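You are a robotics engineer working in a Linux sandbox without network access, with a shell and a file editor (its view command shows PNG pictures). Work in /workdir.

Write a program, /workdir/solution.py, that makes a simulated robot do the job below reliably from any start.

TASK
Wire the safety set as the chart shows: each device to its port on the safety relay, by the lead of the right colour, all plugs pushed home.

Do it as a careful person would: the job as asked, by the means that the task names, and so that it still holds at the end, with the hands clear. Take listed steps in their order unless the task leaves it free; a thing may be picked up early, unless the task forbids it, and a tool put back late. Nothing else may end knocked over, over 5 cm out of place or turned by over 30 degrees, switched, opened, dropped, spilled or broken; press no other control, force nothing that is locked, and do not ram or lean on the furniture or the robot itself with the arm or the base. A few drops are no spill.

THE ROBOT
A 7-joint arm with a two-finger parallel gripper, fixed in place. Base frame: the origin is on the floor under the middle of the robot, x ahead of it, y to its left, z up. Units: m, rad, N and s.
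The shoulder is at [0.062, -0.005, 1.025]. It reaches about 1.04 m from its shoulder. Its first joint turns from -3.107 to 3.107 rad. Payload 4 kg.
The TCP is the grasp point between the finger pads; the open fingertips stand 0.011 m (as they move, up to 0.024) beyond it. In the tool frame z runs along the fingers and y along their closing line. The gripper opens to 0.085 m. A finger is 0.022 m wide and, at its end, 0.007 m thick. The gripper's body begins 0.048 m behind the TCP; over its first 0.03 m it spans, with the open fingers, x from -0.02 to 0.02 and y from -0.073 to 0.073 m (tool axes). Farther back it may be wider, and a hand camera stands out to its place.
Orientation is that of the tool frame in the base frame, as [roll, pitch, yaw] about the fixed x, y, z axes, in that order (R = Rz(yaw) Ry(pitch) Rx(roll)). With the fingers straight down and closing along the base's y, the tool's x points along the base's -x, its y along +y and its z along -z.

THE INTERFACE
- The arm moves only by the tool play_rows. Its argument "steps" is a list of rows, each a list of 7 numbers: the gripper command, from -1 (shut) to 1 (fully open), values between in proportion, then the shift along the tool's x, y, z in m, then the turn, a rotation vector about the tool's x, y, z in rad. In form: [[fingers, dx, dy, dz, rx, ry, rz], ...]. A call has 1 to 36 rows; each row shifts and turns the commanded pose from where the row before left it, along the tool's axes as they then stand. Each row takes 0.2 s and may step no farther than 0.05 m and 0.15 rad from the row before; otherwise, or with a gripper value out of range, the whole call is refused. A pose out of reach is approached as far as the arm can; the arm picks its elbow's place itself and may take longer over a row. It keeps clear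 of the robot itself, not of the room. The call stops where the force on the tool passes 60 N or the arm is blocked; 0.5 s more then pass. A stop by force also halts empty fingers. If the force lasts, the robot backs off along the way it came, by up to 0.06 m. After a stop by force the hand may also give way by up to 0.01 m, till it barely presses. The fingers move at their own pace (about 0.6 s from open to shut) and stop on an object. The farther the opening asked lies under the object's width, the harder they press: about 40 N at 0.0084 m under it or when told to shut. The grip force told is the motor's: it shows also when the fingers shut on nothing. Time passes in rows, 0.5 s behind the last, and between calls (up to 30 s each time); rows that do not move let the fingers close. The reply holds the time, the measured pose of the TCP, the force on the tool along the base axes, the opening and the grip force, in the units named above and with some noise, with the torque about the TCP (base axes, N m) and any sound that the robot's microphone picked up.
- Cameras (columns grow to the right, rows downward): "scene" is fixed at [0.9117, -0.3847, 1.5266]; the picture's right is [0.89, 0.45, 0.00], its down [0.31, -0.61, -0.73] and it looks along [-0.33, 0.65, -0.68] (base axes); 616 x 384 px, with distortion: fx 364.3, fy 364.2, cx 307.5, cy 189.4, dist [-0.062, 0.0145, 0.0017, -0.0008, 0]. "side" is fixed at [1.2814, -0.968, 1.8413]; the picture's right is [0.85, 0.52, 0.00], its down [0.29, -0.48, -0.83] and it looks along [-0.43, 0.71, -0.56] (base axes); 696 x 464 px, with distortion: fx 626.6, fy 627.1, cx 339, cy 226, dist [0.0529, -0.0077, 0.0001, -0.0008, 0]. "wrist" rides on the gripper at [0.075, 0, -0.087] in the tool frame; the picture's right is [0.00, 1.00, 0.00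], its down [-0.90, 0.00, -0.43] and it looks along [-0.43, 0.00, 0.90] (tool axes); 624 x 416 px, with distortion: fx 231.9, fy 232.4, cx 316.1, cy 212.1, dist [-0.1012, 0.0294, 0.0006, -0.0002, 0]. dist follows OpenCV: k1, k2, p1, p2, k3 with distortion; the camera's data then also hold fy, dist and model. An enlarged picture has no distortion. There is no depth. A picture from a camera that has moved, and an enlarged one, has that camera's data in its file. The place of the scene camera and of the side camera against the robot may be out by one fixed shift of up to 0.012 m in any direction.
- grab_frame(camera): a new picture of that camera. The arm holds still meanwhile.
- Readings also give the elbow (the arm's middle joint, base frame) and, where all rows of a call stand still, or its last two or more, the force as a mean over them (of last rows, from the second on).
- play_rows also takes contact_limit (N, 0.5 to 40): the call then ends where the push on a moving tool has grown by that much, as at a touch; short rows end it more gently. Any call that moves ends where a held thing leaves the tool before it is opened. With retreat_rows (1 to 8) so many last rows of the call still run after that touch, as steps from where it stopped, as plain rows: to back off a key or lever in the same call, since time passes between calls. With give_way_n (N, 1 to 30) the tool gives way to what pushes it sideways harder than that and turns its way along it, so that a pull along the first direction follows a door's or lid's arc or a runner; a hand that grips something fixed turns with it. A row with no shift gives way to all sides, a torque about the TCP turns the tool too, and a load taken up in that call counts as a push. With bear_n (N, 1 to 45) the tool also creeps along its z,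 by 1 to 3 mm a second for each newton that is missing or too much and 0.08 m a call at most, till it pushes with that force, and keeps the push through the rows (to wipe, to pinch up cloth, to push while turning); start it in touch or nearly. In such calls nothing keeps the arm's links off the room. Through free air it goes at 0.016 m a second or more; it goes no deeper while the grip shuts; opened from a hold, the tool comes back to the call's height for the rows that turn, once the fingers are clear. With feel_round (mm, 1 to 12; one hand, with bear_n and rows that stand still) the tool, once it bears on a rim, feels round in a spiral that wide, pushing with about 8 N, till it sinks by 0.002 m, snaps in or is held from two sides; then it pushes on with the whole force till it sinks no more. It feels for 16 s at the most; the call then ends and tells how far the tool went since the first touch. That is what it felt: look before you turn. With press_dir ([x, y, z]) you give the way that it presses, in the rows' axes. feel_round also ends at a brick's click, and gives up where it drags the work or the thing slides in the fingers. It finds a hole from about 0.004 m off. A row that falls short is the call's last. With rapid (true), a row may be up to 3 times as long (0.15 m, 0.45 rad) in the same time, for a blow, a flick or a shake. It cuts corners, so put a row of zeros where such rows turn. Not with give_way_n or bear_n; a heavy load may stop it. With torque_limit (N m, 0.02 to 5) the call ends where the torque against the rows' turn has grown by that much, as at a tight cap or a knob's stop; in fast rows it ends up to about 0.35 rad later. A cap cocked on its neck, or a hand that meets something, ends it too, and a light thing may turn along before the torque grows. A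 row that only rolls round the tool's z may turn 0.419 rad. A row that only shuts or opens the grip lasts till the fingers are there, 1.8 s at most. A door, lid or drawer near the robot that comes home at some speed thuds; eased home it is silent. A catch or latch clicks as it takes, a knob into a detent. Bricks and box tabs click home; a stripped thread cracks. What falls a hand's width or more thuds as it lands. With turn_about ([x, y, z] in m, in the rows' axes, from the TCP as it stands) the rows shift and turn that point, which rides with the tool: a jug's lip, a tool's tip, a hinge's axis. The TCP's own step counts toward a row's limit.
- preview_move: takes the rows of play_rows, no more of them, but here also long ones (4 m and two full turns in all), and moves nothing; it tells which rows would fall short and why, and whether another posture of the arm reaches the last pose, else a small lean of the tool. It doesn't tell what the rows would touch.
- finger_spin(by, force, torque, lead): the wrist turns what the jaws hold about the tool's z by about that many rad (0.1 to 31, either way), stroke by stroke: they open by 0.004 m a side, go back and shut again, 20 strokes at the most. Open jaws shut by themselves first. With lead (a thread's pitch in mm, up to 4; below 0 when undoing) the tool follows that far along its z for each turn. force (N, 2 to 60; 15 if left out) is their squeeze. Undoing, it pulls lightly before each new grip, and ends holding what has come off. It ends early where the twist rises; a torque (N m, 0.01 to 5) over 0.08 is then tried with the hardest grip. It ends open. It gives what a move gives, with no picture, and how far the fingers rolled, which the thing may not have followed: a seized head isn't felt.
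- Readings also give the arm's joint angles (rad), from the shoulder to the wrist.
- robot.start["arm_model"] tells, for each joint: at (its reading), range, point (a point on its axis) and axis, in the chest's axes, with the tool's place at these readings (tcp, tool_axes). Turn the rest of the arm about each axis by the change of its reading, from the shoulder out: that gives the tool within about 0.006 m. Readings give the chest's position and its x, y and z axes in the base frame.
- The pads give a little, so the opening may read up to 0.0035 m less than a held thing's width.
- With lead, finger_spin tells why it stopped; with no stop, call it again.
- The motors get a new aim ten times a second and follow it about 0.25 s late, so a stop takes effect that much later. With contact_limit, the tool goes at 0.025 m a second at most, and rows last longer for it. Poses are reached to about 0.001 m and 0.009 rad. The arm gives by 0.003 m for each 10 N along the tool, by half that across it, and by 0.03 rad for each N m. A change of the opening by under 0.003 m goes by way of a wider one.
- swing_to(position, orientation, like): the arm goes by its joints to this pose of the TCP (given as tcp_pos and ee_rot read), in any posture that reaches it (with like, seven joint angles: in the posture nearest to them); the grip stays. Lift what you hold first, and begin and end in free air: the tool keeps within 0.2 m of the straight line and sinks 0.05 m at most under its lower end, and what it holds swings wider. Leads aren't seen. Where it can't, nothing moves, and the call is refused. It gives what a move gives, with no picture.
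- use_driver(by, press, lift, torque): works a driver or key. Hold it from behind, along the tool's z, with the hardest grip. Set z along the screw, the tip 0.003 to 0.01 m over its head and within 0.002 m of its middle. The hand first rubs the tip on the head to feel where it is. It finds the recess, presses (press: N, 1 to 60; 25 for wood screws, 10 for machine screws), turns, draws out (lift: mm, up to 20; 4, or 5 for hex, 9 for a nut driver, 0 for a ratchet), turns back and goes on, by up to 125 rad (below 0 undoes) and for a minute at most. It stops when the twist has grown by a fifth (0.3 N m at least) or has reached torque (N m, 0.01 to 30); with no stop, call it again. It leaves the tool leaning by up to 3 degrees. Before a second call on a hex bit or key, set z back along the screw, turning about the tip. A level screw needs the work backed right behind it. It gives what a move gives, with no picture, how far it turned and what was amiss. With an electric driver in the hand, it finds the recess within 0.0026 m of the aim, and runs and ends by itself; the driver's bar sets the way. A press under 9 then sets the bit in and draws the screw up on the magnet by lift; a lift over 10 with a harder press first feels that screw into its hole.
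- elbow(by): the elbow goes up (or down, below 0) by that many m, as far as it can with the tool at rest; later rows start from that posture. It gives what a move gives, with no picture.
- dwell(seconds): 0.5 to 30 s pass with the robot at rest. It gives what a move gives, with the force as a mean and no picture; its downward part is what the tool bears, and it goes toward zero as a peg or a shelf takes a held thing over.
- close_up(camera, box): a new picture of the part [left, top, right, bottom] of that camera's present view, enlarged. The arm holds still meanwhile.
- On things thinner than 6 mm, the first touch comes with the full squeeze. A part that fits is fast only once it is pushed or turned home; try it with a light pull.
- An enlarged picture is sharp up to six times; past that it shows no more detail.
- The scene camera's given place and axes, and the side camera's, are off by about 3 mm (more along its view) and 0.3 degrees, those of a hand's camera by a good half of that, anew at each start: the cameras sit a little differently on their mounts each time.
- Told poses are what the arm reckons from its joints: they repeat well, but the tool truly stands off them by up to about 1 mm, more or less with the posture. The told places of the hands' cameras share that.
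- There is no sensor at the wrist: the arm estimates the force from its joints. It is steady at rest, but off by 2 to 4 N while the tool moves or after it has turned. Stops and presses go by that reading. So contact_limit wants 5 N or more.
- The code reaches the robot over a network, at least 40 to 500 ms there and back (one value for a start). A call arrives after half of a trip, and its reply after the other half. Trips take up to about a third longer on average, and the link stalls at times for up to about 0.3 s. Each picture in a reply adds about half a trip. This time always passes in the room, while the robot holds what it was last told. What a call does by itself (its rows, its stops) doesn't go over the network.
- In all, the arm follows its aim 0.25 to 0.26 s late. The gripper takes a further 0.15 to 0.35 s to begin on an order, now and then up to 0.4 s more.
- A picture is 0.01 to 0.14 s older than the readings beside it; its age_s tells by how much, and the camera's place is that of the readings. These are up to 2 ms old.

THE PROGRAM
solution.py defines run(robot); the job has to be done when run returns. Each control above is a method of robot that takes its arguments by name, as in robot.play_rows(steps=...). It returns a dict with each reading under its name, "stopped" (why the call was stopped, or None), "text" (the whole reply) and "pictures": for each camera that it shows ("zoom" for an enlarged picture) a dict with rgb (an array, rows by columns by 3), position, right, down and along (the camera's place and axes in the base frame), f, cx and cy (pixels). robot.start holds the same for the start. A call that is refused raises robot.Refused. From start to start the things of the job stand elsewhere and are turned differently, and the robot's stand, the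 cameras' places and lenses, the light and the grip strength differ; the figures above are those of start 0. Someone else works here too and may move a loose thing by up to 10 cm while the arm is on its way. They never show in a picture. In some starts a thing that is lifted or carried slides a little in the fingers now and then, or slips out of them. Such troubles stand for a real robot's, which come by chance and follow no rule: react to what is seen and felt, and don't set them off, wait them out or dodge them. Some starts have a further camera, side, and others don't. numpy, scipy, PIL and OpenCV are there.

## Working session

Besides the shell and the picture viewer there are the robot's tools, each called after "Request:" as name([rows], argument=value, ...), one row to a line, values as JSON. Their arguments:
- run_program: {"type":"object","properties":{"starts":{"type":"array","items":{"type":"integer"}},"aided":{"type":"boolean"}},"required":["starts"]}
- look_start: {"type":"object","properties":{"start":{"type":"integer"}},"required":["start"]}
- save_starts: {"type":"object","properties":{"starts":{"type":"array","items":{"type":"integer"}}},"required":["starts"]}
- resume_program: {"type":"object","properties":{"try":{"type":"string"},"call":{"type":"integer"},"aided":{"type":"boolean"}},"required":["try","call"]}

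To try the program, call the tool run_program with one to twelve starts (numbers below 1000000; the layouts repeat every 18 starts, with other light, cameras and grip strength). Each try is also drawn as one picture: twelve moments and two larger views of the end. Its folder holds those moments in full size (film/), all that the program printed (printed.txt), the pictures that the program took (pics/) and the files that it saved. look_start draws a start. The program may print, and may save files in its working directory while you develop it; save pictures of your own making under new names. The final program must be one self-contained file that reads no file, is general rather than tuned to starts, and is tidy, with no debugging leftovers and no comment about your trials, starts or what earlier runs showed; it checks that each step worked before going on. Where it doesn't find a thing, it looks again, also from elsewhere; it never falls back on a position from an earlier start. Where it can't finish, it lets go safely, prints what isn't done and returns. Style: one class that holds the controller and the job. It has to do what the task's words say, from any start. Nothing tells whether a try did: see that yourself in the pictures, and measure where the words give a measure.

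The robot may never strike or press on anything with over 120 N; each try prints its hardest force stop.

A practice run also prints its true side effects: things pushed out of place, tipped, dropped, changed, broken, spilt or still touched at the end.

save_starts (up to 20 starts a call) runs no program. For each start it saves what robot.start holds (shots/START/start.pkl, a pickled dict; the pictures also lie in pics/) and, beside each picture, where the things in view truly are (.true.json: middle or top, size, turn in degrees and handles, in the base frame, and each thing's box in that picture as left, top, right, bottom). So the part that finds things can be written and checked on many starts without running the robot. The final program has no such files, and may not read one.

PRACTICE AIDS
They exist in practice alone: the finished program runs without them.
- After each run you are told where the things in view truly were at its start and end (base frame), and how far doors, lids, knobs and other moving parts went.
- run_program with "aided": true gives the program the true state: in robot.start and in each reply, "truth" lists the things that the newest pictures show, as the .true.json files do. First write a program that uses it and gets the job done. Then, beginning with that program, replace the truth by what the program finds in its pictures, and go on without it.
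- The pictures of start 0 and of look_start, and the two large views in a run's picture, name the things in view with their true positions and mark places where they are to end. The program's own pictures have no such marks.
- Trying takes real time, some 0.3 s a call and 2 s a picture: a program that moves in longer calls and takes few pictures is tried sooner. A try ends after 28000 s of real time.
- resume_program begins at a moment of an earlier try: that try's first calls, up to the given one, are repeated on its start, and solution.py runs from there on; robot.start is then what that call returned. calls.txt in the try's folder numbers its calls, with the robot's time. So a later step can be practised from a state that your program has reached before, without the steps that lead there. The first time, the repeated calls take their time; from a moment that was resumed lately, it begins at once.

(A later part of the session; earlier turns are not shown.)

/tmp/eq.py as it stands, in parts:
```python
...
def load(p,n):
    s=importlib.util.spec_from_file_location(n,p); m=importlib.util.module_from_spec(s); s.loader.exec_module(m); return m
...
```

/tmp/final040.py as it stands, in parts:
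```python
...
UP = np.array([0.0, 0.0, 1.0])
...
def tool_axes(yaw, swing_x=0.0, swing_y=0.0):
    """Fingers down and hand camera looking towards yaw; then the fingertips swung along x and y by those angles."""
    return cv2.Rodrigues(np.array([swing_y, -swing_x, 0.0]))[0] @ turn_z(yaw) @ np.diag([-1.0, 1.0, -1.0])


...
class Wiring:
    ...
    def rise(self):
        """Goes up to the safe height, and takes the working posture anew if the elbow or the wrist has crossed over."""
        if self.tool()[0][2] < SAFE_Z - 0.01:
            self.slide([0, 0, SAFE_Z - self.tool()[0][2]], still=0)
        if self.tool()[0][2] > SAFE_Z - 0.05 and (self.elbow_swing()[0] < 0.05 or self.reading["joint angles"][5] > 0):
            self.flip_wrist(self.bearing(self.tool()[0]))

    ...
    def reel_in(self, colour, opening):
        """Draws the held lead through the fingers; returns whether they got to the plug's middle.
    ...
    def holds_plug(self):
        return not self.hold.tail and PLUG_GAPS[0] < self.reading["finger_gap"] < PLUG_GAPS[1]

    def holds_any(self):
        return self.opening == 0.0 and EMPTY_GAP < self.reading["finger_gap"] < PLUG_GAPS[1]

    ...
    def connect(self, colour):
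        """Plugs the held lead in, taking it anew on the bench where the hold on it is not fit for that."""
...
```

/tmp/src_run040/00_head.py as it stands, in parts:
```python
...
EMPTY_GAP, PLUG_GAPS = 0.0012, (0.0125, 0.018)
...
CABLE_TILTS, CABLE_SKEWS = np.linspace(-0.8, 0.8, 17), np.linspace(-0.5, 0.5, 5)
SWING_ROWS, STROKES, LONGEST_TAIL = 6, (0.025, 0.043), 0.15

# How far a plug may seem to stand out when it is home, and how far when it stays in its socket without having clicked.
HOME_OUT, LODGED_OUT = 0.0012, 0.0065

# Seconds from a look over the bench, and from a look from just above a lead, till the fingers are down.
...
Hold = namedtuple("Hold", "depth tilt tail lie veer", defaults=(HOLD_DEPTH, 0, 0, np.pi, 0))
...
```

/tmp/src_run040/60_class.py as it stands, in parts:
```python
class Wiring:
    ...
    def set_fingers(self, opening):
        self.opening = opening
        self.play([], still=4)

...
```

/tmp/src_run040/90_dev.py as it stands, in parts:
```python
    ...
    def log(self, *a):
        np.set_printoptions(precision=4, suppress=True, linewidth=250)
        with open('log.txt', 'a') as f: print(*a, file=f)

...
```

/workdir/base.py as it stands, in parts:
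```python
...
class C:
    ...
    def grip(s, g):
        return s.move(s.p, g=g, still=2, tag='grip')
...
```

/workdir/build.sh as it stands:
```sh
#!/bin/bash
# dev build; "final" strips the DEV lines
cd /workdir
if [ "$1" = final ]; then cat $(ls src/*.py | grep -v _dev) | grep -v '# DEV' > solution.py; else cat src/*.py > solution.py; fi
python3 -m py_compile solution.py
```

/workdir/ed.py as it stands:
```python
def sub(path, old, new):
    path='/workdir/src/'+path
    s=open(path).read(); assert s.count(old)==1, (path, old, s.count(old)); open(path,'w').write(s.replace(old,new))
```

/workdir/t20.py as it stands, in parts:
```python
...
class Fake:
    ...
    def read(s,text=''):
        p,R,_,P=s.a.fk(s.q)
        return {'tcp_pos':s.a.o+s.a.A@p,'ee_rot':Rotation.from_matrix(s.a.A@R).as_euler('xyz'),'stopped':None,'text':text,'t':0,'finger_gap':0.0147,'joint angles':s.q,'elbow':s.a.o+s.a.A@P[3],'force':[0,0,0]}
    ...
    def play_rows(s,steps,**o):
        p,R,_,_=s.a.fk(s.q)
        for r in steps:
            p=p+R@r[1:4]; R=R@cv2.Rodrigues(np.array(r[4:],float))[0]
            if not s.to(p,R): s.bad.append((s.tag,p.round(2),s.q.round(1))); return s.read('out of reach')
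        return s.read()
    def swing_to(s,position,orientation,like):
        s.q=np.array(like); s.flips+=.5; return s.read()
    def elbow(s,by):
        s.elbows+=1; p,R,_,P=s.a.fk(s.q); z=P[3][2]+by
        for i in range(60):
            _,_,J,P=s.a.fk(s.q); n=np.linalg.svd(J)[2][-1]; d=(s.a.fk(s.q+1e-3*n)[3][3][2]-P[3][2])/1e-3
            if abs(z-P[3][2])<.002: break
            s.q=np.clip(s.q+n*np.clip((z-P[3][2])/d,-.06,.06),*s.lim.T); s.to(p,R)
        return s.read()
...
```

```bash
cd /workdir && cat fin.py | head -40; tail -32 runs/040_start484/calls.txt | cut -c1-220; ls runs/040_start484 runs/040_start484/pics | tail -20; sed -n 246,295p src/64_grip.py; sed -n 119,141p src/60_class.py; sed -n 192,195p src/60_class.py
```

```text
# views of a run of the final build, in the frame of a DEV run of the same layout
from t27 import *
import json
def fviews(run,st,ref):
    w,v0=mk(*ref,20); d=f'runs/{run:03d}_start{st}/pics'
    gains=None
    for f in sorted(glob.glob(d+'/*_wrist.json')):
        j=json.load(open(f)); rgb=cv2.imread(f[:-4]+'png')[...,::-1]
        if gains is None: gains=white_balance(rgb)
        v={k:j[k] for k in ('f','fy','cx','cy','dist') if k in j}; v['rgb']=(rgb*(gains/255)).astype(np.float32)
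        v['eye']=(np.array(j['position'])-w.origin)@w.axes; v['axes']=np.array([j[k] for k in ('right','down','along')])@w.axes
        yield w,int(f.split('/')[-1][:3]),v,j
if __name__=='__main__':
    run,st,rr,rs,a,b=map(int,sys.argv[1:7]); c=sys.argv[7]; last=None; ims=[]
    for w,k,v,j in fviews(run,st,(rr,rs)):
        if a<=k<=b:
            m=lead_maps(v,w.solids())[c]
            print(k,np.round(v['eye'],2),m.sum(),np.round(middle_of(m),3) if m.any() else None, None if last is None or not m.any() else shift_between(last,m)); last=m
            if m.sum()>300:
                im=np.ascontiguousarray(bgr(sample(v,bench_points(0.006)))[::-1,::-1]); cv2.putText(im,str(k),(3,60),0,2,(255,0,255),3); ims.append(im)
    show(ims[:24],4,320)
102 203.2 s dwell
103 203.2 s grab_frame
104 209.4 s play_rows
105 209.5 s grab_frame
106 210.9 s dwell
107 211.0 s grab_frame
108 213.1 s play_rows
109 213.2 s grab_frame
110 214.7 s dwell
111 214.8 s grab_frame
112 219.7 s play_rows
113 219.8 s grab_frame
114 221.3 s dwell
115 221.4 s grab_frame
116 226.1 s play_rows
117 228.4 s play_rows
118 228.5 s close_up
119 229.8 s play_rows
120 231.3 s play_rows
121 233.3 s play_rows
122 236.7 s play_rows
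123 239.9 s play_rows
124 243.4 s play_rows
125 246.9 s play_rows
126 250.1 s play_rows
127 253.8 s play_rows
128 257.2 s play_rows
129 263.4 s play_rows
130 264.3 s play_rows
131 265.7 s play_rows
132 267.1 s play_rows
133 268.9 s play_rows
125_wrist.json
125_wrist.png
127_wrist.json
127_wrist.png
130_wrist.json
130_wrist.png
132_wrist.json
132_wrist.png
134_wrist.json
134_wrist.png
136_wrist.json
136_wrist.png
139_wrist.json
139_wrist.png
141_wrist.json
141_wrist.png
143_wrist.json
143_wrist.png
147_zoom.json
147_zoom.png
    def stroke(self, opening, length):
        """Draws the held lead back by a length and takes hold where the fingers were; returns whether it could."""
        axes = self.tool()[1]
        ahead, up = length * heading(self.present_pose()[3]) @ axes, 0.002 * UP @ axes
        still = np.zeros(3)
        draw, shut = [(0.0, (up - ahead) / 2)] * 2, [(0.0, still)] * 3
        rows = [*draw, (opening, still), (opening, ahead - up), (opening, still), *shut]
        return self.send([[gap, *shift, 0, 0, 0] for gap, shift in rows])

    def reel_in(self, colour, opening):
        """Draws the held lead through the fingers; returns whether they got to the plug's middle.

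        The strokes get longer, as a lead may slip back a good part of each.
        """
        most = int(1.2 * self.hold.tail / STROKES[0]) + 4
        for done in range(most + 4):
            if done: self.log('  stroke', self.reading["finger_gap"])  # DEV
            if not self.holds_any():
                break
            on_plug = self.reading["finger_gap"] > PLUG_GAPS[0]
            length, position, left = np.interp(done, (0, 3), STROKES), self.tool()[0], done < most + 3 * on_plug
            if on_plug:
                self.hold = Hold((position[2] - PLUG_Z) / np.cos(self.hold.tilt), self.hold.tilt)
                plug = self.sight_held(colour)[0]
                position = position + self.hold.depth * self.tool()[1][:, 2]
                length = STROKES[0] / 2 if plug is None else (plug[:3] - position) @ heading(plug[3])
                if -0.004 < length < (0.007 if left else 0.010):
                    return True
            if not (left and self.stroke(opening, length)):
                break
        return False

    def regrip(self, colour):
        """Sets the held plug down and takes it anew, upright, without letting it out from between the fingers."""
        floor = self.present_pose() * [1, 1, 0, 1, 0, 0] + [0, 0, FINGERTIP + 0.0005, 0, 0, 0]
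        self.log('  regrip')  # DEV
        self.go(floor, step=0.005, contact_limit=8)
        self.set_fingers(PLUG_OPENING)
        if not self.go(floor, step=0.005, contact_limit=8):
            return False
        self.set_fingers(0.0)
        self.hold = Hold()
        return self.reel_in(colour, PLUG_OPENING)

    def holds_plug(self):
        return not self.hold.tail and PLUG_GAPS[0] < self.reading["finger_gap"] < PLUG_GAPS[1]

    def holds_any(self):
        return self.opening == 0.0 and EMPTY_GAP < self.reading["finger_gap"] < PLUG_GAPS[1]

    def send(self, rows, **options):
        """Plays rows that begin with an opening in place of the gripper command; returns whether all were done."""
        steps = [[float(np.clip(2 * opening / FULL_OPENING - 1, -1, 1)), *map(float, move)] for opening, *move in rows]
        self.reading = self.robot.play_rows(steps=steps, **options)
        self.trace(self.__dict__.pop('aim_at', None))  # DEV
        lines = self.reading["text"].splitlines()
        self.heard |= {sound for sound, line in product(("snap", "pop"), lines) if "heard" in line and sound in line}
        return not self.reading["stopped"] and "out of reach" not in self.reading["text"]

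    def play(self, poses, still=1, **options):
        """Runs through (position, axes) poses in rows of lawful length; returns whether the last one was reached."""
        rows, (position, axes) = [], self.tool()
        for next_position, next_axes in poses:
            shift, turn = next_position - position, Rotation.from_matrix(axes.T @ next_axes).as_rotvec()
            count = int(max(np.linalg.norm(shift) / 0.048, np.linalg.norm(turn) / 0.145)) + 1
            for _ in range(count):
                rows.append([self.opening, *shift @ axes / count, *turn / count])
                axes = axes @ Rotation.from_rotvec(turn / count).as_matrix()
            position = next_position
        rows += [[self.opening, 0, 0, 0, 0, 0, 0]] * still
        self.aim_at = position  # DEV
        return all(self.send(rows[first:first + 36], **options) for first in range(0, len(rows), 36))

    def set_fingers(self, opening):
        self.opening = opening
        self.play([], still=4)
```

View /workdir/runs/040_start492/film.png

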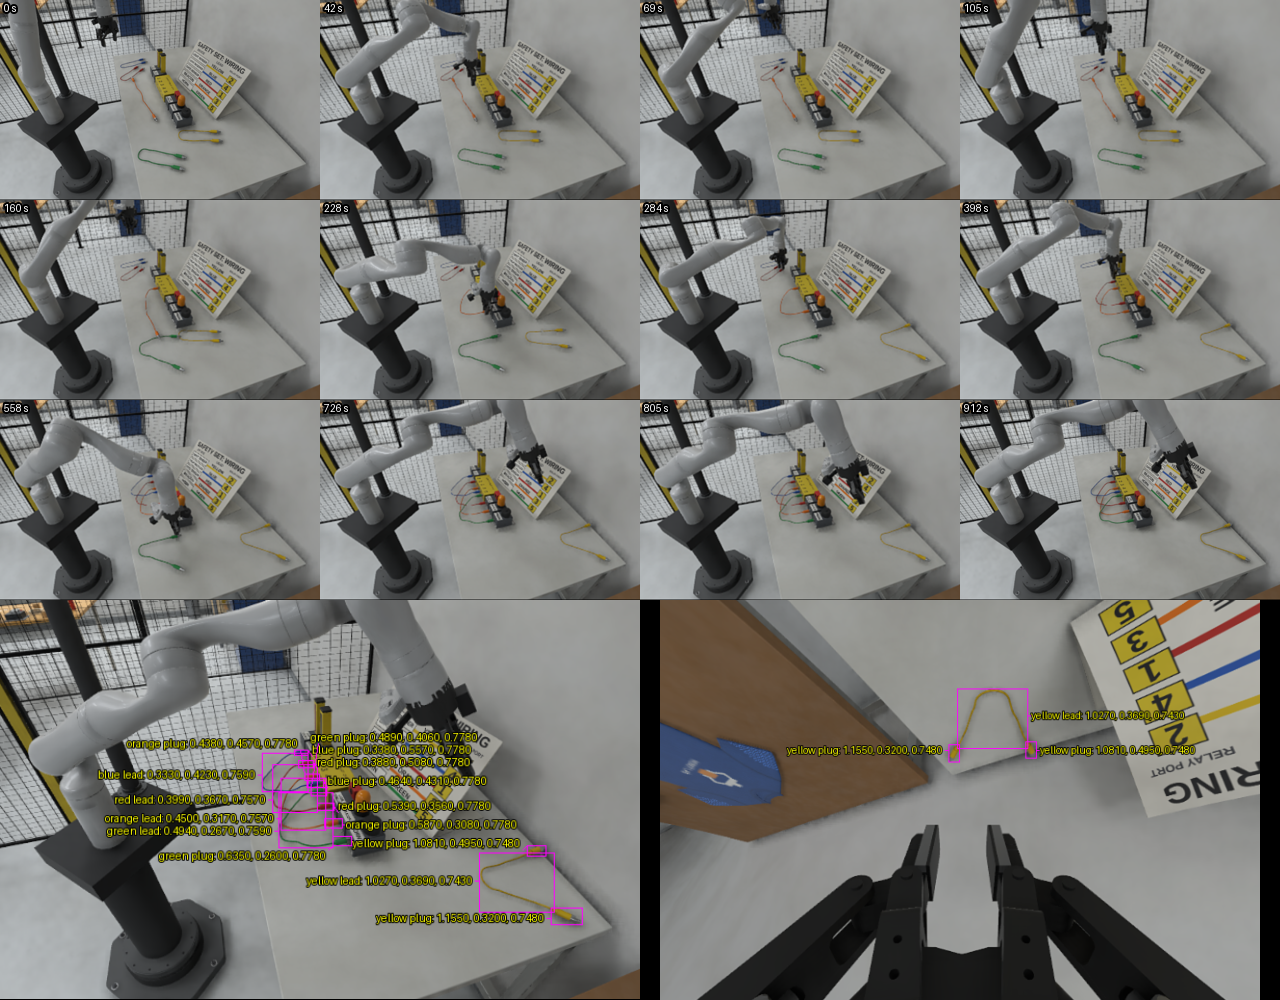

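```bash
cd /workdir && python3 fin.py 40 492 38 420 55 150 yellow 2>&1 | cut -c1-110; awk '$2>150 && $2<260' runs/040_start492/calls.txt | awk '{printf "%s:%s:%s ", $1,$2,substr($4,1,4)}'; python3 - <<'E'
import cv2,glob
a=cv2.imread('/workdir/runs/040_start484/film.png'); cv2.imwrite('/workdir/pics/e.png',a[400:])
E
```

```text
55 [-0.17 -0.02  0.4 ] 2943 [ 0.104 -0.402] None
58 [-0.05 -0.32  0.38] 3522 [ 0.1   -0.386] [ 0.    -0.001]
60 [-0.05 -0.32  0.38] 3545 [ 0.099 -0.386] [0. 0.]
62 [-0.17 -0.4   0.4 ] 3953 [ 0.098 -0.385] [0. 0.]
65 [-0.17 -0.4   0.4 ] 3986 [ 0.098 -0.385] [0. 0.]
68 [-0.17  0.33  0.39] 0 None None
70 [-0.17  0.33  0.39] 0 None None
73 [-0.17 -0.02  0.4 ] 2950 [ 0.104 -0.402] [-0.035 -0.035]
75 [-0.17 -0.02  0.4 ] 2939 [ 0.104 -0.402] [0. 0.]
103 [-0.17  0.24  0.4 ] 0 None None
105 [-0.17  0.24  0.4 ] 0 None None
107 [-0.05 -0.32  0.38] 3467 [ 0.103 -0.386] [-0.035 -0.035]
110 [-0.05 -0.32  0.38] 3471 [ 0.103 -0.386] [0. 0.]
112 [-0.17 -0.4   0.4 ] 3861 [ 0.103 -0.385] [0. 0.]
114 [-0.17 -0.4   0.4 ] 3845 [ 0.103 -0.385] [0. 0.]
117 [-0.14 -0.1   0.4 ] 3109 [ 0.113 -0.401] [ 0.    -0.001]
119 [-0.14 -0.1   0.4 ] 3103 [ 0.113 -0.401] [0. 0.]
147 [-0.15 -0.37  0.4 ] 1634 [ 0.198 -0.416] [ 0.035 -0.014]
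149 [-0.15 -0.37  0.4 ] 1451 [ 0.206 -0.419] [ 0.012 -0.005]
75:150.6:play 76:152.9:play 77:154.7:play 78:154.9:clos 79:157.0:play 80:159.7:play 81:160.0:grab 82:161.7:dwel 83:162.0:grab 84:167.0:play 85:167.3:grab 86:169.0:dwel 87:169.3:grab 88:172.5:play 89:172.8:grab 90:174.6:dwel 91:174.8:grab 92:178.3:play 93:178.5:grab 94:180.3:dwel 95:180.6:grab 96:184.7:play 97:186.4:elbo 98:189.5:play 99:189.8:clos 100:191.4:play 101:193.2:play 102:195.1:play 103:198.6:play 104:202.2:play 105:205.7:play 106:205.9:clos 107:215.3:play 108:216.5:play 109:218.0:play 110:218.2:clos 111:221.7:play 112:222.8:play 113:225.9:play 114:228.3:play 115:230.2:play 116:230.4:clos 117:232.6:play 118:234.7:play 119:234.9:grab 120:236.7:dwel 121:236.9:grab 122:239.4:play 123:239.6:grab 124:241.3:dwel 125:241.5:grab 126:244.9:play 127:245.1:grab 128:246.8:dwel 129:247.1:grab 130:249.6:play 131:249.9:grab 132:251.7:dwel 133:251.9:grab 134:255.3:play 135:255.6:grab 136:257.2:dwel 137:257.5:grab 
```

View /workdir/pics/m.png

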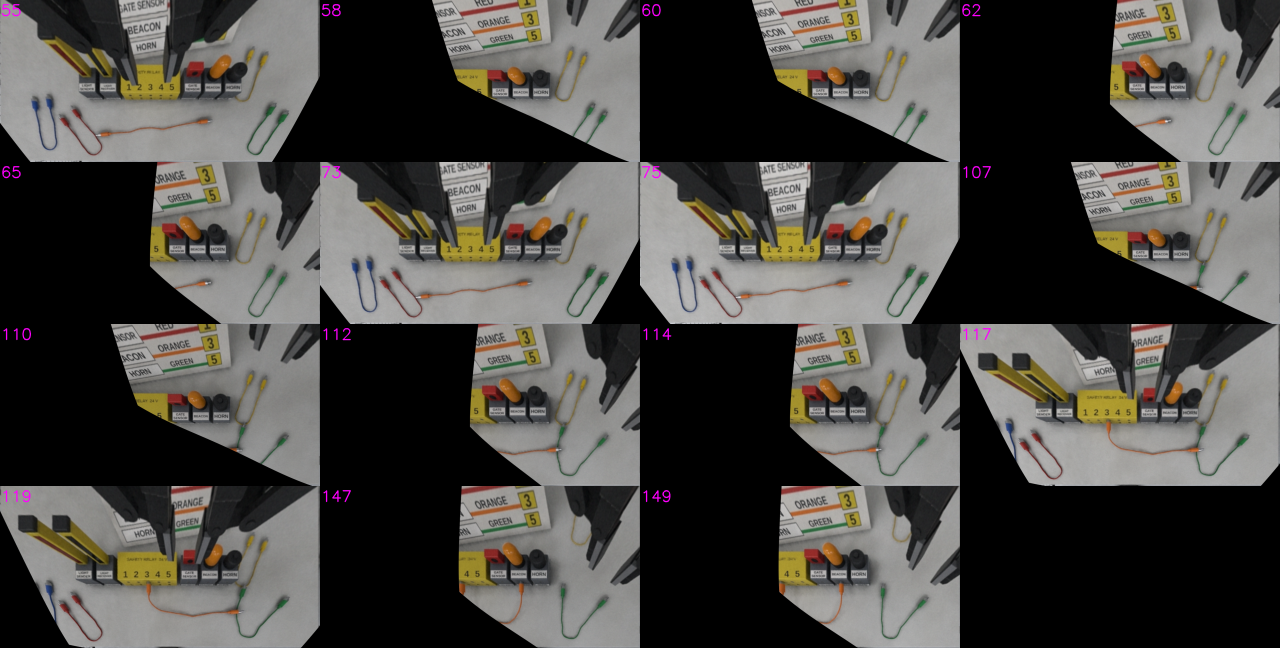

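View /workdir/pics/e.png

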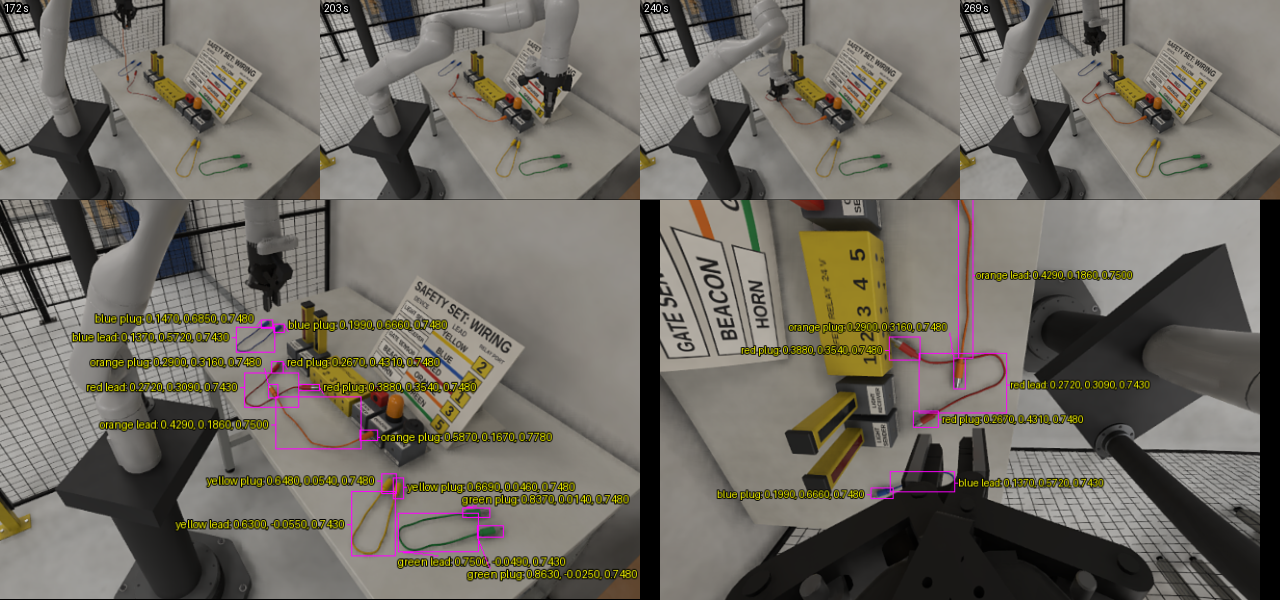

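```bash
cd /workdir && sed -n 10,16p src/10_geom.py && cat /tmp/final040.py > solution.py && cat >> solution.py <<'E'


def run(robot):
    cmd = lambda o: 2 * o / 0.085 - 1
    Z = [0, 0, 0, 0, 0, 0]
    def show(tag, o, rep):
        again = robot.dwell(seconds=0.5)
        print(tag, o, 'gap', rep['finger_gap'], again['finger_gap'], 'force', rep['grip_force'], again['grip_force'], 't', rep['t'])
    def series(tag, values):
        for o in values:
            robot.play_rows(steps=[[cmd(0.022), *Z]] * 3)
            show(tag, o, robot.play_rows(steps=[[cmd(o), *Z]] * 4))
    series('cable', (0.0015, 0.0008, 0.0004, 0.0, 0.0006))
    axes = Rotation.from_euler('xyz', robot.start['ee_rot']).as_matrix()
    h = axes[:, 0] * np.sign(tool_axes(0.0)[0, 0]); h[2] = 0; h /= np.linalg.norm(h)
    o = 0.0006
    for n in range(8):
        ahead, up, still = 0.03 * h @ axes, 0.002 * UP @ axes, np.zeros(3)
        rows = [*[(o, (up - ahead) / 2)] * 2, (0.022, still), (0.022, ahead - up), (0.022, still), *[(o, still)] * 3]
        rep = robot.play_rows(steps=[[cmd(g), *map(float, s), 0, 0, 0] for g, s in rows])
        show('stroke', o, rep)
        if rep['finger_gap'] > 0.0125:
            series('plug', (0.0, 0.0006))
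            break
    robot.play_rows(steps=[[cmd(0.022), *Z]] * 3 + [[cmd(0.022), *map(float, 0.04 * UP @ axes), 0, 0, 0]] * 2)
    series('nothing', (0.0015, 0.0008, 0.0006, 0.0004, 0.0, 0.0006, 0.0006))
E
```

```text
def tool_axes(yaw, swing_x=0.0, swing_y=0.0):
    """Fingers down and hand camera looking towards yaw; then the fingertips swung along x and y by those angles."""
    return cv2.Rodrigues(np.array([swing_y, -swing_x, 0.0]))[0] @ turn_z(yaw) @ np.diag([-1.0, 1.0, -1.0])
```

Request:
resume_program(try="040_start484", call=120)

```text
start 484: the program ran to its end; ended at 322 s after 53 calls; force stops 0; side effects: none; picture: runs/041_start484/film.png
truly, at the start (base frame, m): yellow lead middle [0.634, -0.067, 0.745]; yellow plug middle [0.644, 0.046, 0.748], turned -19.0 degrees; yellow plug middle [0.696, 0.028, 0.748], turned -21.0 degrees; blue lead middle [0.137, 0.572, 0.743]; blue plug middle [0.147, 0.685, 0.748], turned -19.0 degrees; blue plug middle [0.199, 0.666, 0.748], turned -19.0 degrees; red lead middle [0.133, 0.435, 0.743]; red plug middle [0.189, 0.533, 0.748], turned -44.0 degrees; red plug middle [0.229, 0.494, 0.748], turned -44.0 degrees; orange lead middle [0.395, 0.251, 0.743]; orange plug middle [0.301, 0.423, 0.748], turned -156.0 degrees; orange plug middle [0.492, 0.081, 0.748], turned 34.0 degrees; green lead middle [0.725, -0.059, 0.743]; green plug middle [0.819, 0.005, 0.748], turned -70.0 degrees; green plug middle [0.838, -0.048, 0.748], turned -71.0 degrees
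truly, at the end (base frame, m): yellow lead middle [0.63, -0.055, 0.743]; yellow plug middle [0.648, 0.054, 0.748], turned -23.0 degrees; yellow plug middle [0.669, 0.046, 0.748], turned -8.0 degrees; blue lead middle [0.137, 0.572, 0.743]; blue plug middle [0.147, 0.685, 0.748], turned -19.0 degrees; blue plug middle [0.199, 0.666, 0.748], turned -19.0 degrees; red lead middle [0.265, 0.323, 0.743]; red plug middle [0.255, 0.464, 0.748], turned -6.0 degrees; red plug middle [0.402, 0.327, 0.748], turned -74.0 degrees; orange lead middle [0.429, 0.18, 0.749]; orange plug middle [0.292, 0.31, 0.748], turned 44.0 degrees; orange plug middle [0.587, 0.167, 0.778], turned 133.0 degrees; green lead middle [0.75, -0.049, 0.743]; green plug middle [0.837, 0.014, 0.748], turned -73.0 degrees; green plug middle [0.863, -0.025, 0.748], turned -64.0 degrees; wiring chart middle [0.732, 0.416, 0.873], turned -54.0 degrees
cable 0.0015 gap 0.0027 0.0027 force 37.9 38.0 t 234.7
cable 0.0008 gap 0.0027 0.0027 force 37.9 37.9 t 239.1
cable 0.0004 gap 0.0027 0.0027 force 37.8 38.2 t 243.7
cable 0.0 gap 0.0027 0.0027 force 37.2 38.0 t 248.3
cable 0.0006 gap 0.0027 0.0027 force 37.9 37.6 t 252.8
stroke 0.0006 gap 0.0024 0.0024 force 37.8 37.5 t 257.4
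stroke 0.0006 gap 0.0027 0.0027 force 37.9 37.5 t 261.7
stroke 0.0006 gap 0.0027 0.0027 force 37.6 37.8 t 266.0
stroke 0.0006 gap 0.0024 0.0024 force 38.1 37.9 t 270.5
stroke 0.0006 gap 0.0024 0.0024 force 37.9 37.7 t 274.8
stroke 0.0006 gap 0.0024 0.0024 force 37.4 38.0 t 279.3
stroke 0.0006 gap 0.0024 0.0024 force 38.3 38.1 t 283.6
stroke 0.0006 gap 0.0024 0.0024 force 38.2 37.8 t 288.1
nothing 0.0015 gap 0.0 0.0 force 28.1 28.2 t 294.2
nothing 0.0008 gap 0.0 0.0 force 30.4 30.4 t 298.6
nothing 0.0006 gap 0.0 0.0 force 30.9 29.9 t 303.1
nothing 0.0004 gap 0.0 0.0 force 30.2 30.3 t 307.7
nothing 0.0 gap 0.0 0.0 force 30.6 30.3 t 312.5
nothing 0.0006 gap 0.0 0.0 force 30.3 30.8 t 316.9
nothing 0.0006 gap 0.0 0.0 force 30.6 30.4 t 321.3
```

```bash
cd /workdir && python3 - <<'E'
s=open('solution.py').read()
a=s.index("    series('cable', (0.0015")
s=s[:a]+"""    series('cable', (0.006, 0.005, 0.004, 0.0035, 0.003, 0.0025, 0.002))
    axes = Rotation.from_euler('xyz', robot.start['ee_rot']).as_matrix()
    robot.play_rows(steps=[[cmd(0.022), *Z]] * 3 + [[cmd(0.022), *map(float, 0.04 * UP @ axes), 0, 0, 0]] * 2)
    series('nothing', (0.007, 0.006, 0.005, 0.004, 0.003, 0.0025, 0.002))
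"""
open('solution.py','w').write(s)
E
```

```text
(no output)
```

Request:
resume_program(try="040_start484", call=120)

```text
start 484: the program ran to its end; ended at 295 s after 43 calls; force stops 0; side effects: none; picture: runs/042_start484/film.png
truly, at the start (base frame, m): yellow lead middle [0.634, -0.067, 0.745]; yellow plug middle [0.644, 0.046, 0.748], turned -19.0 degrees; yellow plug middle [0.696, 0.028, 0.748], turned -21.0 degrees; blue lead middle [0.137, 0.572, 0.743]; blue plug middle [0.147, 0.685, 0.748], turned -19.0 degrees; blue plug middle [0.199, 0.666, 0.748], turned -19.0 degrees; red lead middle [0.133, 0.435, 0.743]; red plug middle [0.189, 0.533, 0.748], turned -44.0 degrees; red plug middle [0.229, 0.494, 0.748], turned -44.0 degrees; orange lead middle [0.395, 0.251, 0.743]; orange plug middle [0.301, 0.423, 0.748], turned -156.0 degrees; orange plug middle [0.492, 0.081, 0.748], turned 34.0 degrees; green lead middle [0.725, -0.059, 0.743]; green plug middle [0.819, 0.005, 0.748], turned -70.0 degrees; green plug middle [0.838, -0.048, 0.748], turned -71.0 degrees
truly, at the end (base frame, m): yellow lead middle [0.63, -0.055, 0.743]; yellow plug middle [0.648, 0.054, 0.748], turned -23.0 degrees; yellow plug middle [0.669, 0.046, 0.748], turned -8.0 degrees; blue lead middle [0.137, 0.572, 0.743]; blue plug middle [0.147, 0.685, 0.748], turned -19.0 degrees; blue plug middle [0.199, 0.666, 0.748], turned -19.0 degrees; red lead middle [0.284, 0.357, 0.743]; red plug middle [0.238, 0.512, 0.748], turned 8.0 degrees; red plug middle [0.436, 0.307, 0.748], turned -98.0 degrees; orange lead middle [0.426, 0.204, 0.751]; orange plug middle [0.273, 0.324, 0.748], turned 43.0 degrees; orange plug middle [0.587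, 0.167, 0.778], turned 131.0 degrees; green lead middle [0.75, -0.049, 0.743]; green plug middle [0.837, 0.014, 0.748], turned -73.0 degrees; green plug middle [0.863, -0.025, 0.748], turned -64.0 degrees; wiring chart middle [0.732, 0.416, 0.873], turned -54.0 degrees
cable 0.006 gap 0.0064 0.0064 force 0.0 0.0 t 234.7
cable 0.005 gap 0.0052 0.0052 force 0.0 0.0 t 239.1
cable 0.004 gap 0.0044 0.0044 force 0.0 0.1 t 243.7
cable 0.0035 gap 0.0036 0.0036 force 1.4 2.2 t 248.2
cable 0.003 gap 0.0036 0.0036 force 1.0 0.7 t 252.4
cable 0.0025 gap 0.0036 0.0036 force 6.6 7.3 t 257.0
cable 0.002 gap 0.0036 0.0036 force 9.0 8.4 t 261.6
nothing 0.007 gap 0.0068 0.0068 force 0.1 0.1 t 267.6
nothing 0.006 gap 0.006 0.006 force 0.1 0.0 t 272.0
nothing 0.005 gap 0.0044 0.0044 force 0.1 0.1 t 276.4
nothing 0.004 gap 0.0048 0.0048 force 0.1 0.2 t 281.0
nothing 0.003 gap 0.0032 0.0032 force 0.1 0.2 t 285.4
nothing 0.0025 gap 0.0027 0.0027 force 0.0 0.1 t 289.9
nothing 0.002 gap 0.0016 0.0016 force 0.1 0.0 t 294.3
```

```bash
cd /workdir && python3 - <<'E'
s=open('solution.py').read()
a=s.index("    series('cable', (0.006")
s=s[:a]+"""    axes = Rotation.from_euler('xyz', robot.start['ee_rot']).as_matrix()
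    h = -axes[:, 0]; h[2] = 0; h /= np.linalg.norm(h)
    o, still = 0.002, np.zeros(3)
    def send(tag, rows):
        rep = robot.play_rows(steps=[[cmd(g), *map(float, s), 0, 0, 0] for g, s in rows])
        print(tag, 'gap', rep['finger_gap'], 'force', rep['grip_force'], 't', rep['t'], rep['stopped'], np.round(rep['tcp_pos'], 3)); return rep
    send('pinch', [(o, still)] * 4)
    send('lift', [(o, 0.025 * UP @ axes)] * 6 + [(o, still)])
    send('shake', [(o, -0.02 * h @ axes)] * 2 + [(o, 0.02 * h @ axes)] * 2 + [(o, still)])
    send('down', [(o, -0.015 * UP @ axes)] * 10 + [(o, still)])
    for n in range(9):
        ahead, up = 0.025 * h @ axes, 0.002 * UP @ axes
        draw = [(o, (up - ahead) / 2)] * 2 if n < 3 else [(o, up)]
        rep = send('stroke', [*draw, (0.022, still), (0.022, ahead - up), (0.022, still), *[(o, still)] * 3])
        if rep['finger_gap'] > 0.0125:
            series('plug', (0.0, 0.002))
            break
    robot.play_rows(steps=[[cmd(0.022), *Z]] * 3 + [[cmd(0.022), *map(float, 0.04 * UP @ axes), 0, 0, 0]] * 2)
    for n in range(4):
        send('nothing', [(0.022, still)] * 2 + [(o, still)] * 3)
"""
open('solution.py','w').write(s)
E
grep -n "set_fingers(0.0)\|opening == 0\|opening = 0\|EMPTY_GAP\|0\.0, (up\|opening, self" src/*.py
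```

```text
src/00_head.py:60:EMPTY_GAP, PLUG_GAPS = 0.0012, (0.0125, 0.018)
src/62_find.py:68:        self.opening = 0.0
src/64_grip.py:215:        self.opening, self.stirred = grip.opening, self.neighbours(colour)
src/64_grip.py:222:            self.set_fingers(0.0)
src/64_grip.py:251:        draw, shut = [(0.0, (up - ahead) / 2)] * 2, [(0.0, still)] * 3
src/64_grip.py:286:        self.set_fingers(0.0)
src/64_grip.py:294:        return self.opening == 0.0 and EMPTY_GAP < self.reading["finger_gap"] < PLUG_GAPS[1]
src/66_wire.py:130:            self.set_fingers(0.0)
src/66_wire.py:161:        self.opening, self.hold = SOCKET_OPENING, Hold()
src/66_wire.py:164:            self.set_fingers(0.0)
src/66_wire.py:255:        self.opening, self.maps = PLUG_OPENING, {}
src/66_wire.py:265:            if self.reading["finger_gap"] < EMPTY_GAP:
```

Request:
resume_program(try="040_start484", call=120)

```text
start 484: the program ran to its end; ended at 270 s after 18 calls; force stops 0; side effects: none; picture: runs/043_start484/film.png
truly, at the start (base frame, m): yellow lead middle [0.634, -0.067, 0.745]; yellow plug middle [0.644, 0.046, 0.748], turned -19.0 degrees; yellow plug middle [0.696, 0.028, 0.748], turned -21.0 degrees; blue lead middle [0.137, 0.572, 0.743]; blue plug middle [0.147, 0.685, 0.748], turned -19.0 degrees; blue plug middle [0.199, 0.666, 0.748], turned -19.0 degrees; red lead middle [0.133, 0.435, 0.743]; red plug middle [0.189, 0.533, 0.748], turned -44.0 degrees; red plug middle [0.229, 0.494, 0.748], turned -44.0 degrees; orange lead middle [0.395, 0.251, 0.743]; orange plug middle [0.301, 0.423, 0.748], turned -156.0 degrees; orange plug middle [0.492, 0.081, 0.748], turned 34.0 degrees; green lead middle [0.725, -0.059, 0.743];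 green plug middle [0.819, 0.005, 0.748], turned -70.0 degrees; green plug middle [0.838, -0.048, 0.748], turned -71.0 degrees
truly, at the end (base frame, m): yellow lead middle [0.63, -0.055, 0.743]; yellow plug middle [0.648, 0.054, 0.748], turned -23.0 degrees; yellow plug middle [0.669, 0.046, 0.748], turned -8.0 degrees; blue lead middle [0.137, 0.572, 0.743]; blue plug middle [0.147, 0.685, 0.748], turned -19.0 degrees; blue plug middle [0.199, 0.666, 0.748], turned -19.0 degrees; red lead middle [0.287, 0.361, 0.743]; red plug middle [0.238, 0.515, 0.748], turned 8.0 degrees; red plug middle [0.441, 0.308, 0.748], turned -100.0 degrees; orange lead middle [0.419, 0.166, 0.752]; orange plug middle [0.295, 0.294, 0.748], turned 27.0 degrees; orange plug middle [0.586, 0.167, 0.778], turned 130.0 degrees; green lead middle [0.75, -0.049, 0.743]; green plug middle [0.837, 0.014, 0.748], turned -73.0 degrees; green plug middle [0.863, -0.025, 0.748], turned -64.0 degrees; wiring chart middle [0.732, 0.416, 0.873], turned -54.0 degrees
pinch gap 0.0036 force 6.7 t 233.8 None [0.319 0.278 0.764]
lift gap 0.0036 force 7.0 t 235.8 None [0.32  0.276 0.914]
shake gap 0.0036 force 6.9 t 237.3 None [0.32  0.276 0.914]
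down gap 0.0036 force 7.0 t 240.1 None [0.319 0.277 0.764]
stroke gap 0.0032 force 8.5 t 243.1 None [0.319 0.277 0.764]
stroke gap 0.0088 force 31.0 t 246.6 None [0.319 0.277 0.764]
stroke gap 0.0149 force 38.1 t 249.9 None [0.319 0.277 0.764]
plug 0.0 gap 0.0149 0.0149 force 37.9 37.7 t 253.5
plug 0.002 gap 0.0149 0.0149 force 37.4 37.8 t 257.9
nothing gap 0.0027 force 0.0 t 263.1 None [0.32  0.277 0.844]
nothing gap 0.002 force 0.1 t 265.5 None [0.32  0.277 0.844]
nothing gap 0.002 force 0.1 t 267.9 None [0.32  0.277 0.844]
nothing gap 0.0024 force 0.1 t 270.2 None [0.32  0.277 0.844]
```

```bash
cd /workdir && python3 - <<'E'
from ed import sub
sub('00_head.py','''SWING_ROWS, STROKES, LONGEST_TAIL = 6, (0.025, 0.043), 0.15
''','''SWING_ROWS, STROKES, LONGEST_TAIL = 6, (0.025, 0.043), 0.15

# The opening that holds a cable lightly and a plug firmly without the pads meeting, and the least force of a hold (N).
PINCH, LEAST_GRIP = 0.002, 1.5
''')
sub('64_grip.py','''            self.set_fingers(0.0)
            reeled''','''            self.set_fingers(PINCH if grip.tail > 0 else 0.0)
            reeled''')
sub('64_grip.py','''        draw, shut = [(0.0, (up - ahead) / 2)] * 2, [(0.0, still)] * 3
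        rows = [*draw, (opening, still), (opening, ahead - up), (opening, still), *shut]''','''        draw, pinch = [(PINCH, (up - ahead) / 2)] * 2, [(PINCH, still)] * 3
        rows = [*draw, (opening, still), (opening, ahead - up), (opening, still), *pinch]''')
sub('64_grip.py','''        self.set_fingers(0.0)
        self.hold = Hold()''','''        self.set_fingers(PINCH)
        self.hold = Hold()''')
sub('64_grip.py','''        return self.opening == 0.0 and EMPTY_GAP < self.reading["finger_gap"] < PLUG_GAPS[1]''','''        pressing = self.opening <= PINCH and self.reading["grip_force"] > LEAST_GRIP
        return pressing and EMPTY_GAP < self.reading["finger_gap"] < PLUG_GAPS[1]''')
sub('64_grip.py','''self.log('  stroke', self.reading["finger_gap"])''','''self.log('  stroke', self.reading["finger_gap"], self.reading["grip_force"])''')
E
grep -n "self.reading = " src/*.py; grep -n "self.opening" src/*.py | grep -v "_dev"; cat src/90_dev.py; sed -n 4,25p src/60_class.py; ls -d runs/03[5689]_start* | awk -F start '$2%18==16'
python3 - <<'E'
import pickle,glob,numpy as np
# grip force while a plug or cable is held, over the logged starts
G=[]
for d in glob.glob('/workdir/runs/03[5689]_start*'):
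    st=pickle.load(open(d+'/start.pkl','rb')); G.append(st['grip_force'])
print('idle grip force',min(G),max(G))
E
```

```text
src/60_class.py:6:        self.start = self.reading = robot.start
src/60_class.py:122:        self.reading = self.robot.play_rows(steps=steps, **options)
src/60_class.py:173:            self.reading = self.robot.elbow(by=float(highest * (np.cos(ELBOW_SWING) - np.cos(swing))))
src/60_class.py:211:            self.reading = self.robot.swing_to(position=position.tolist(), like=joints,
src/64_grip.py:65:        self.reading = self.robot.dwell(seconds=0.5)
src/60_class.py:8:        self.opening = FULL_OPENING
src/60_class.py:135:                rows.append([self.opening, *shift @ axes / count, *turn / count])
src/60_class.py:138:        rows += [[self.opening, 0, 0, 0, 0, 0, 0]] * still
src/60_class.py:193:        self.opening = opening
src/62_find.py:68:        self.opening = 0.0
src/62_find.py:79:        self.opening = FULL_OPENING
src/64_grip.py:202:            self.opening = grip.opening
src/64_grip.py:215:        self.opening, self.stirred = grip.opening, self.neighbours(colour)
src/64_grip.py:294:        pressing = self.opening <= PINCH and self.reading["grip_force"] > LEAST_GRIP
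src/66_wire.py:161:        self.opening, self.hold = SOCKET_OPENING, Hold()
src/66_wire.py:246:            self.opening = FULL_OPENING
src/66_wire.py:255:        self.opening, self.maps = PLUG_OPENING, {}

    dumps = 0
    def dump(self, view, tag=''):
        import pickle
        self.dumps += 1
        v = dict(view, rgb=np.clip(view['rgb'] * 240, 0, 255).astype(np.uint8), origin=self.origin, frame=self.axes, shoulder=self.shoulder(), t=self.reading['t'], seated=dict(self.seated), chart=self.chart)
        v['rgb'] = cv2.imencode('.png', v['rgb'])[1]
        pickle.dump(v, open(f'v{self.dumps:03d}.pkl', 'wb'))

    def trace(self, aim=None):
        import pickle
        L = self.reading
        if L['t'] > DEV_LIMIT: raise KeyboardInterrupt('dev limit')
        p, R = self.tool()
        extra = [l[:170] for l in L['text'].split('\n') if l.split(':')[0] not in ('t', 'truth', 'tcp_pos', 'ee_rot', 'force', 'ft_torque', 'finger_gap', 'grip_force', 'joint angles', 'elbow', 'chest position', 'chest axes', "joints allow a turn about the tool's z of", 'mean force')]
        self.log('  .', self.dumps, L['t'], np.round(p, 4), 'err', None if aim is None else np.round(1000 * (p - aim), 1), 'ang', np.round(self.present_pose()[3:], 3), 'F', np.round(np.array(L['force']) @ self.axes, 1), 'gap', L['finger_gap'], 'J', np.round(L['joint angles'], 1), *extra)
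        with open('states.pkl', 'ab') as f:
            pickle.dump((L['t'], {k: (tuple(v) if k == 'hold' else v) for k, v in self.__dict__.items() if k not in ('robot', 'start', 'lens', 'reading', 'face_views', 'in_sight', 'maps')}), f)
        if not hasattr(self, 'saved'):
            self.saved = True
            pickle.dump(dict(self.start), open('start.pkl', 'wb'))

    def log(self, *a):
        np.set_printoptions(precision=4, suppress=True, linewidth=250)
        with open('log.txt', 'a') as f: print(*a, file=f)

    def truth(self):
        if not self.start.get('truth'): return
        reply = self.robot.grab_frame(camera='scene')
        self.view(reply['pictures']['scene'], 'scene')
        T = reply.get('truth') or []
        T = T['things'] if isinstance(T, dict) else T
        self.log('T', self.dumps, self.reading['t'], *[t['name'][0] + '%.2f,%.2f' % tuple(((np.array(t['centre']) - self.origin) @ self.axes)[:2]) for t in T if t['name'].endswith(' plug')])
    def __init__(self, robot):
        self.robot = robot
        self.start = self.reading = robot.start
        self.origin, self.axes = np.zeros(3), np.eye(3)
        self.opening = FULL_OPENING
        self.gains = {name: white_balance(p["rgb"]) for name, p in robot.start["pictures"].items()}
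        self.lens = robot.start["pictures"]["wrist"]
        position, axes = self.tool()
        self.mount = (axes.T @ (self.lens["position"] - position),
                      np.array([self.lens[k] for k in ("right", "down", "along")]) @ axes)
        self.mount_error = np.zeros(3)
        self.face_views = {}
        self.chart = None
        self.sockets = {}
        self.seated, self.heard = {}, set()
        self.maps, self.in_sight, self.speeds = {}, {}, {}
        self.hold = Hold()
        self.stirred, self.bad_grips = [], []
        self.curls, self.landings, self.setbacks = Counter(), Counter(), Counter()

    # ------------------------------------------------------------ frames and pictures

runs/035_start286
runs/036_start340
idle grip force 0.0 0.2
```

```bash
cd /workdir && cat > exp.py <<'E'
def experiment(w):
    global DEV_LIMIT
    DEV_LIMIT = 300
    w.seated, w.heard, w.opening = {-0.21: -0.0008}, set(), 0.022
    w.maps = {}
    w.hold = Hold(0.021, 0.0, 0.09)
    w.set_fingers(PINCH)
    print('holds', w.holds_any(), w.reading['finger_gap'], w.reading['grip_force'])
    print('reel', w.reel_in('orange', 0.022), w.holds_plug(), w.holds_any(), w.reading['t'])
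    print('keys', ['grip_force' in r for r in (w.robot.dwell(seconds=0.5), w.robot.elbow(by=0.005))])
    w.connect('orange')
    print('seated', w.seated, w.reading['t'])
    w.rise()
    r = w.robot.swing_to(position=list(w.reading['tcp_pos']), orientation=list(w.reading['ee_rot']))
    print('swing', 'grip_force' in r)
E
c=$(awk '$2>200{print $1; exit}' runs/036_start340/calls.txt); python3 mkexp.py 36 340 $c exp.py; grep -n "DEV_LIMIT" src/*.py
```

```text
resume at 207.0
src/05_dev.py:6:DEV_LIMIT = 1600
src/90_dev.py:13:        if L['t'] > DEV_LIMIT: raise KeyboardInterrupt('dev limit')
```

Request:
resume_program(try="040_start484", call=120)

```text
start 484: the program ran to its end; ended at 276 s after 17 calls; force stops 0; side effects: none; picture: runs/044_start484/film.png
truly, at the start (base frame, m): yellow lead middle [0.634, -0.067, 0.745]; yellow plug middle [0.644, 0.046, 0.748], turned -19.0 degrees; yellow plug middle [0.696, 0.028, 0.748], turned -21.0 degrees; blue lead middle [0.137, 0.572, 0.743]; blue plug middle [0.147, 0.685, 0.748], turned -19.0 degrees; blue plug middle [0.199, 0.666, 0.748], turned -19.0 degrees; red lead middle [0.133, 0.435, 0.743]; red plug middle [0.189, 0.533, 0.748], turned -44.0 degrees; red plug middle [0.229, 0.494, 0.748], turned -44.0 degrees; orange lead middle [0.395, 0.251, 0.743]; orange plug middle [0.301, 0.423, 0.748], turned -156.0 degrees; orange plug middle [0.492, 0.081, 0.748], turned 34.0 degrees; green lead middle [0.725, -0.059, 0.743]; green plug middle [0.819, 0.005, 0.748], turned -70.0 degrees; green plug middle [0.838, -0.048, 0.748], turned -71.0 degrees
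truly, at the end (base frame, m): yellow lead middle [0.63, -0.055, 0.743]; yellow plug middle [0.648, 0.054, 0.748], turned -23.0 degrees; yellow plug middle [0.669, 0.046, 0.748], turned -8.0 degrees; blue lead middle [0.137, 0.572, 0.743]; blue plug middle [0.147, 0.685, 0.748], turned -19.0 degrees; blue plug middle [0.199, 0.666, 0.748], turned -19.0 degrees; red lead middle [0.273, 0.326, 0.743]; red plug middle [0.274, 0.465, 0.748], turned -14.0 degrees; red plug middle [0.409, 0.33, 0.748], turned -71.0 degrees; orange lead middle [0.462, 0.143, 0.75]; orange plug middle [0.416, 0.291, 0.748], turned 178.0 degrees; orange plug middle [0.587, 0.167, 0.778], turned 133.0 degrees; green lead middle [0.75, -0.049, 0.743]; green plug middle [0.837, 0.014, 0.748], turned -73.0 degrees; green plug middle [0.863, -0.025, 0.748], turned -64.0 degrees; wiring chart middle [0.732, 0.416, 0.873], turned -54.0 degrees
holds True 0.0036 6.7
reel False False True 261.3
keys [True, True]
seated {-0.21: -0.0008} 272.8
swing True
```

```bash
cd /workdir && grep "stroke" runs/044_start484/log.txt | tr '\n' ' '; ./build.sh final && python3 chk.py 120 | tail -4; grep -nE "# DEV|self\.log|dump|truth|open\(|pickle|experiment" solution.py | head; diff /tmp/final040.py solution.py; cp solution.py /tmp/final045.py; rm -rf /tmp/src_run045; cp -r src /tmp/src_run045
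```

```text
  stroke 0.0032 8.6   stroke 0.0036 9.1   stroke 0.0024 37.5   stroke 0.0032 8.9   stroke 0.0024 38.2   stroke 0.0024 37.9   stroke 0.0024 33.6   stroke 0.0036 5.8 unused globals set()
undefined attrs set()
unused set()
long lines []
66a67,69
> # The opening that holds a cable lightly and a plug firmly without the pads meeting, and the least force of a hold (N).
> PINCH, LEAST_GRIP = 0.002, 1.5
> 
1190c1193
<             self.set_fingers(0.0)
---
>             self.set_fingers(PINCH if grip.tail > 0 else 0.0)
1217,1218c1220,1221
<         draw, shut = [(0.0, (up - ahead) / 2)] * 2, [(0.0, still)] * 3
<         rows = [*draw, (opening, still), (opening, ahead - up), (opening, still), *shut]
---
>         draw, pinch = [(PINCH, (up - ahead) / 2)] * 2, [(PINCH, still)] * 3
>         rows = [*draw, (opening, still), (opening, ahead - up), (opening, still), *pinch]
1250c1253
<         self.set_fingers(0.0)
---
>         self.set_fingers(PINCH)
1258c1261,1262
<         return self.opening == 0.0 and EMPTY_GAP < self.reading["finger_gap"] < PLUG_GAPS[1]
---
>         pressing = self.opening <= PINCH and self.reading["grip_force"] > LEAST_GRIP
>         return pressing and EMPTY_GAP < self.reading["finger_gap"] < PLUG_GAPS[1]
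```

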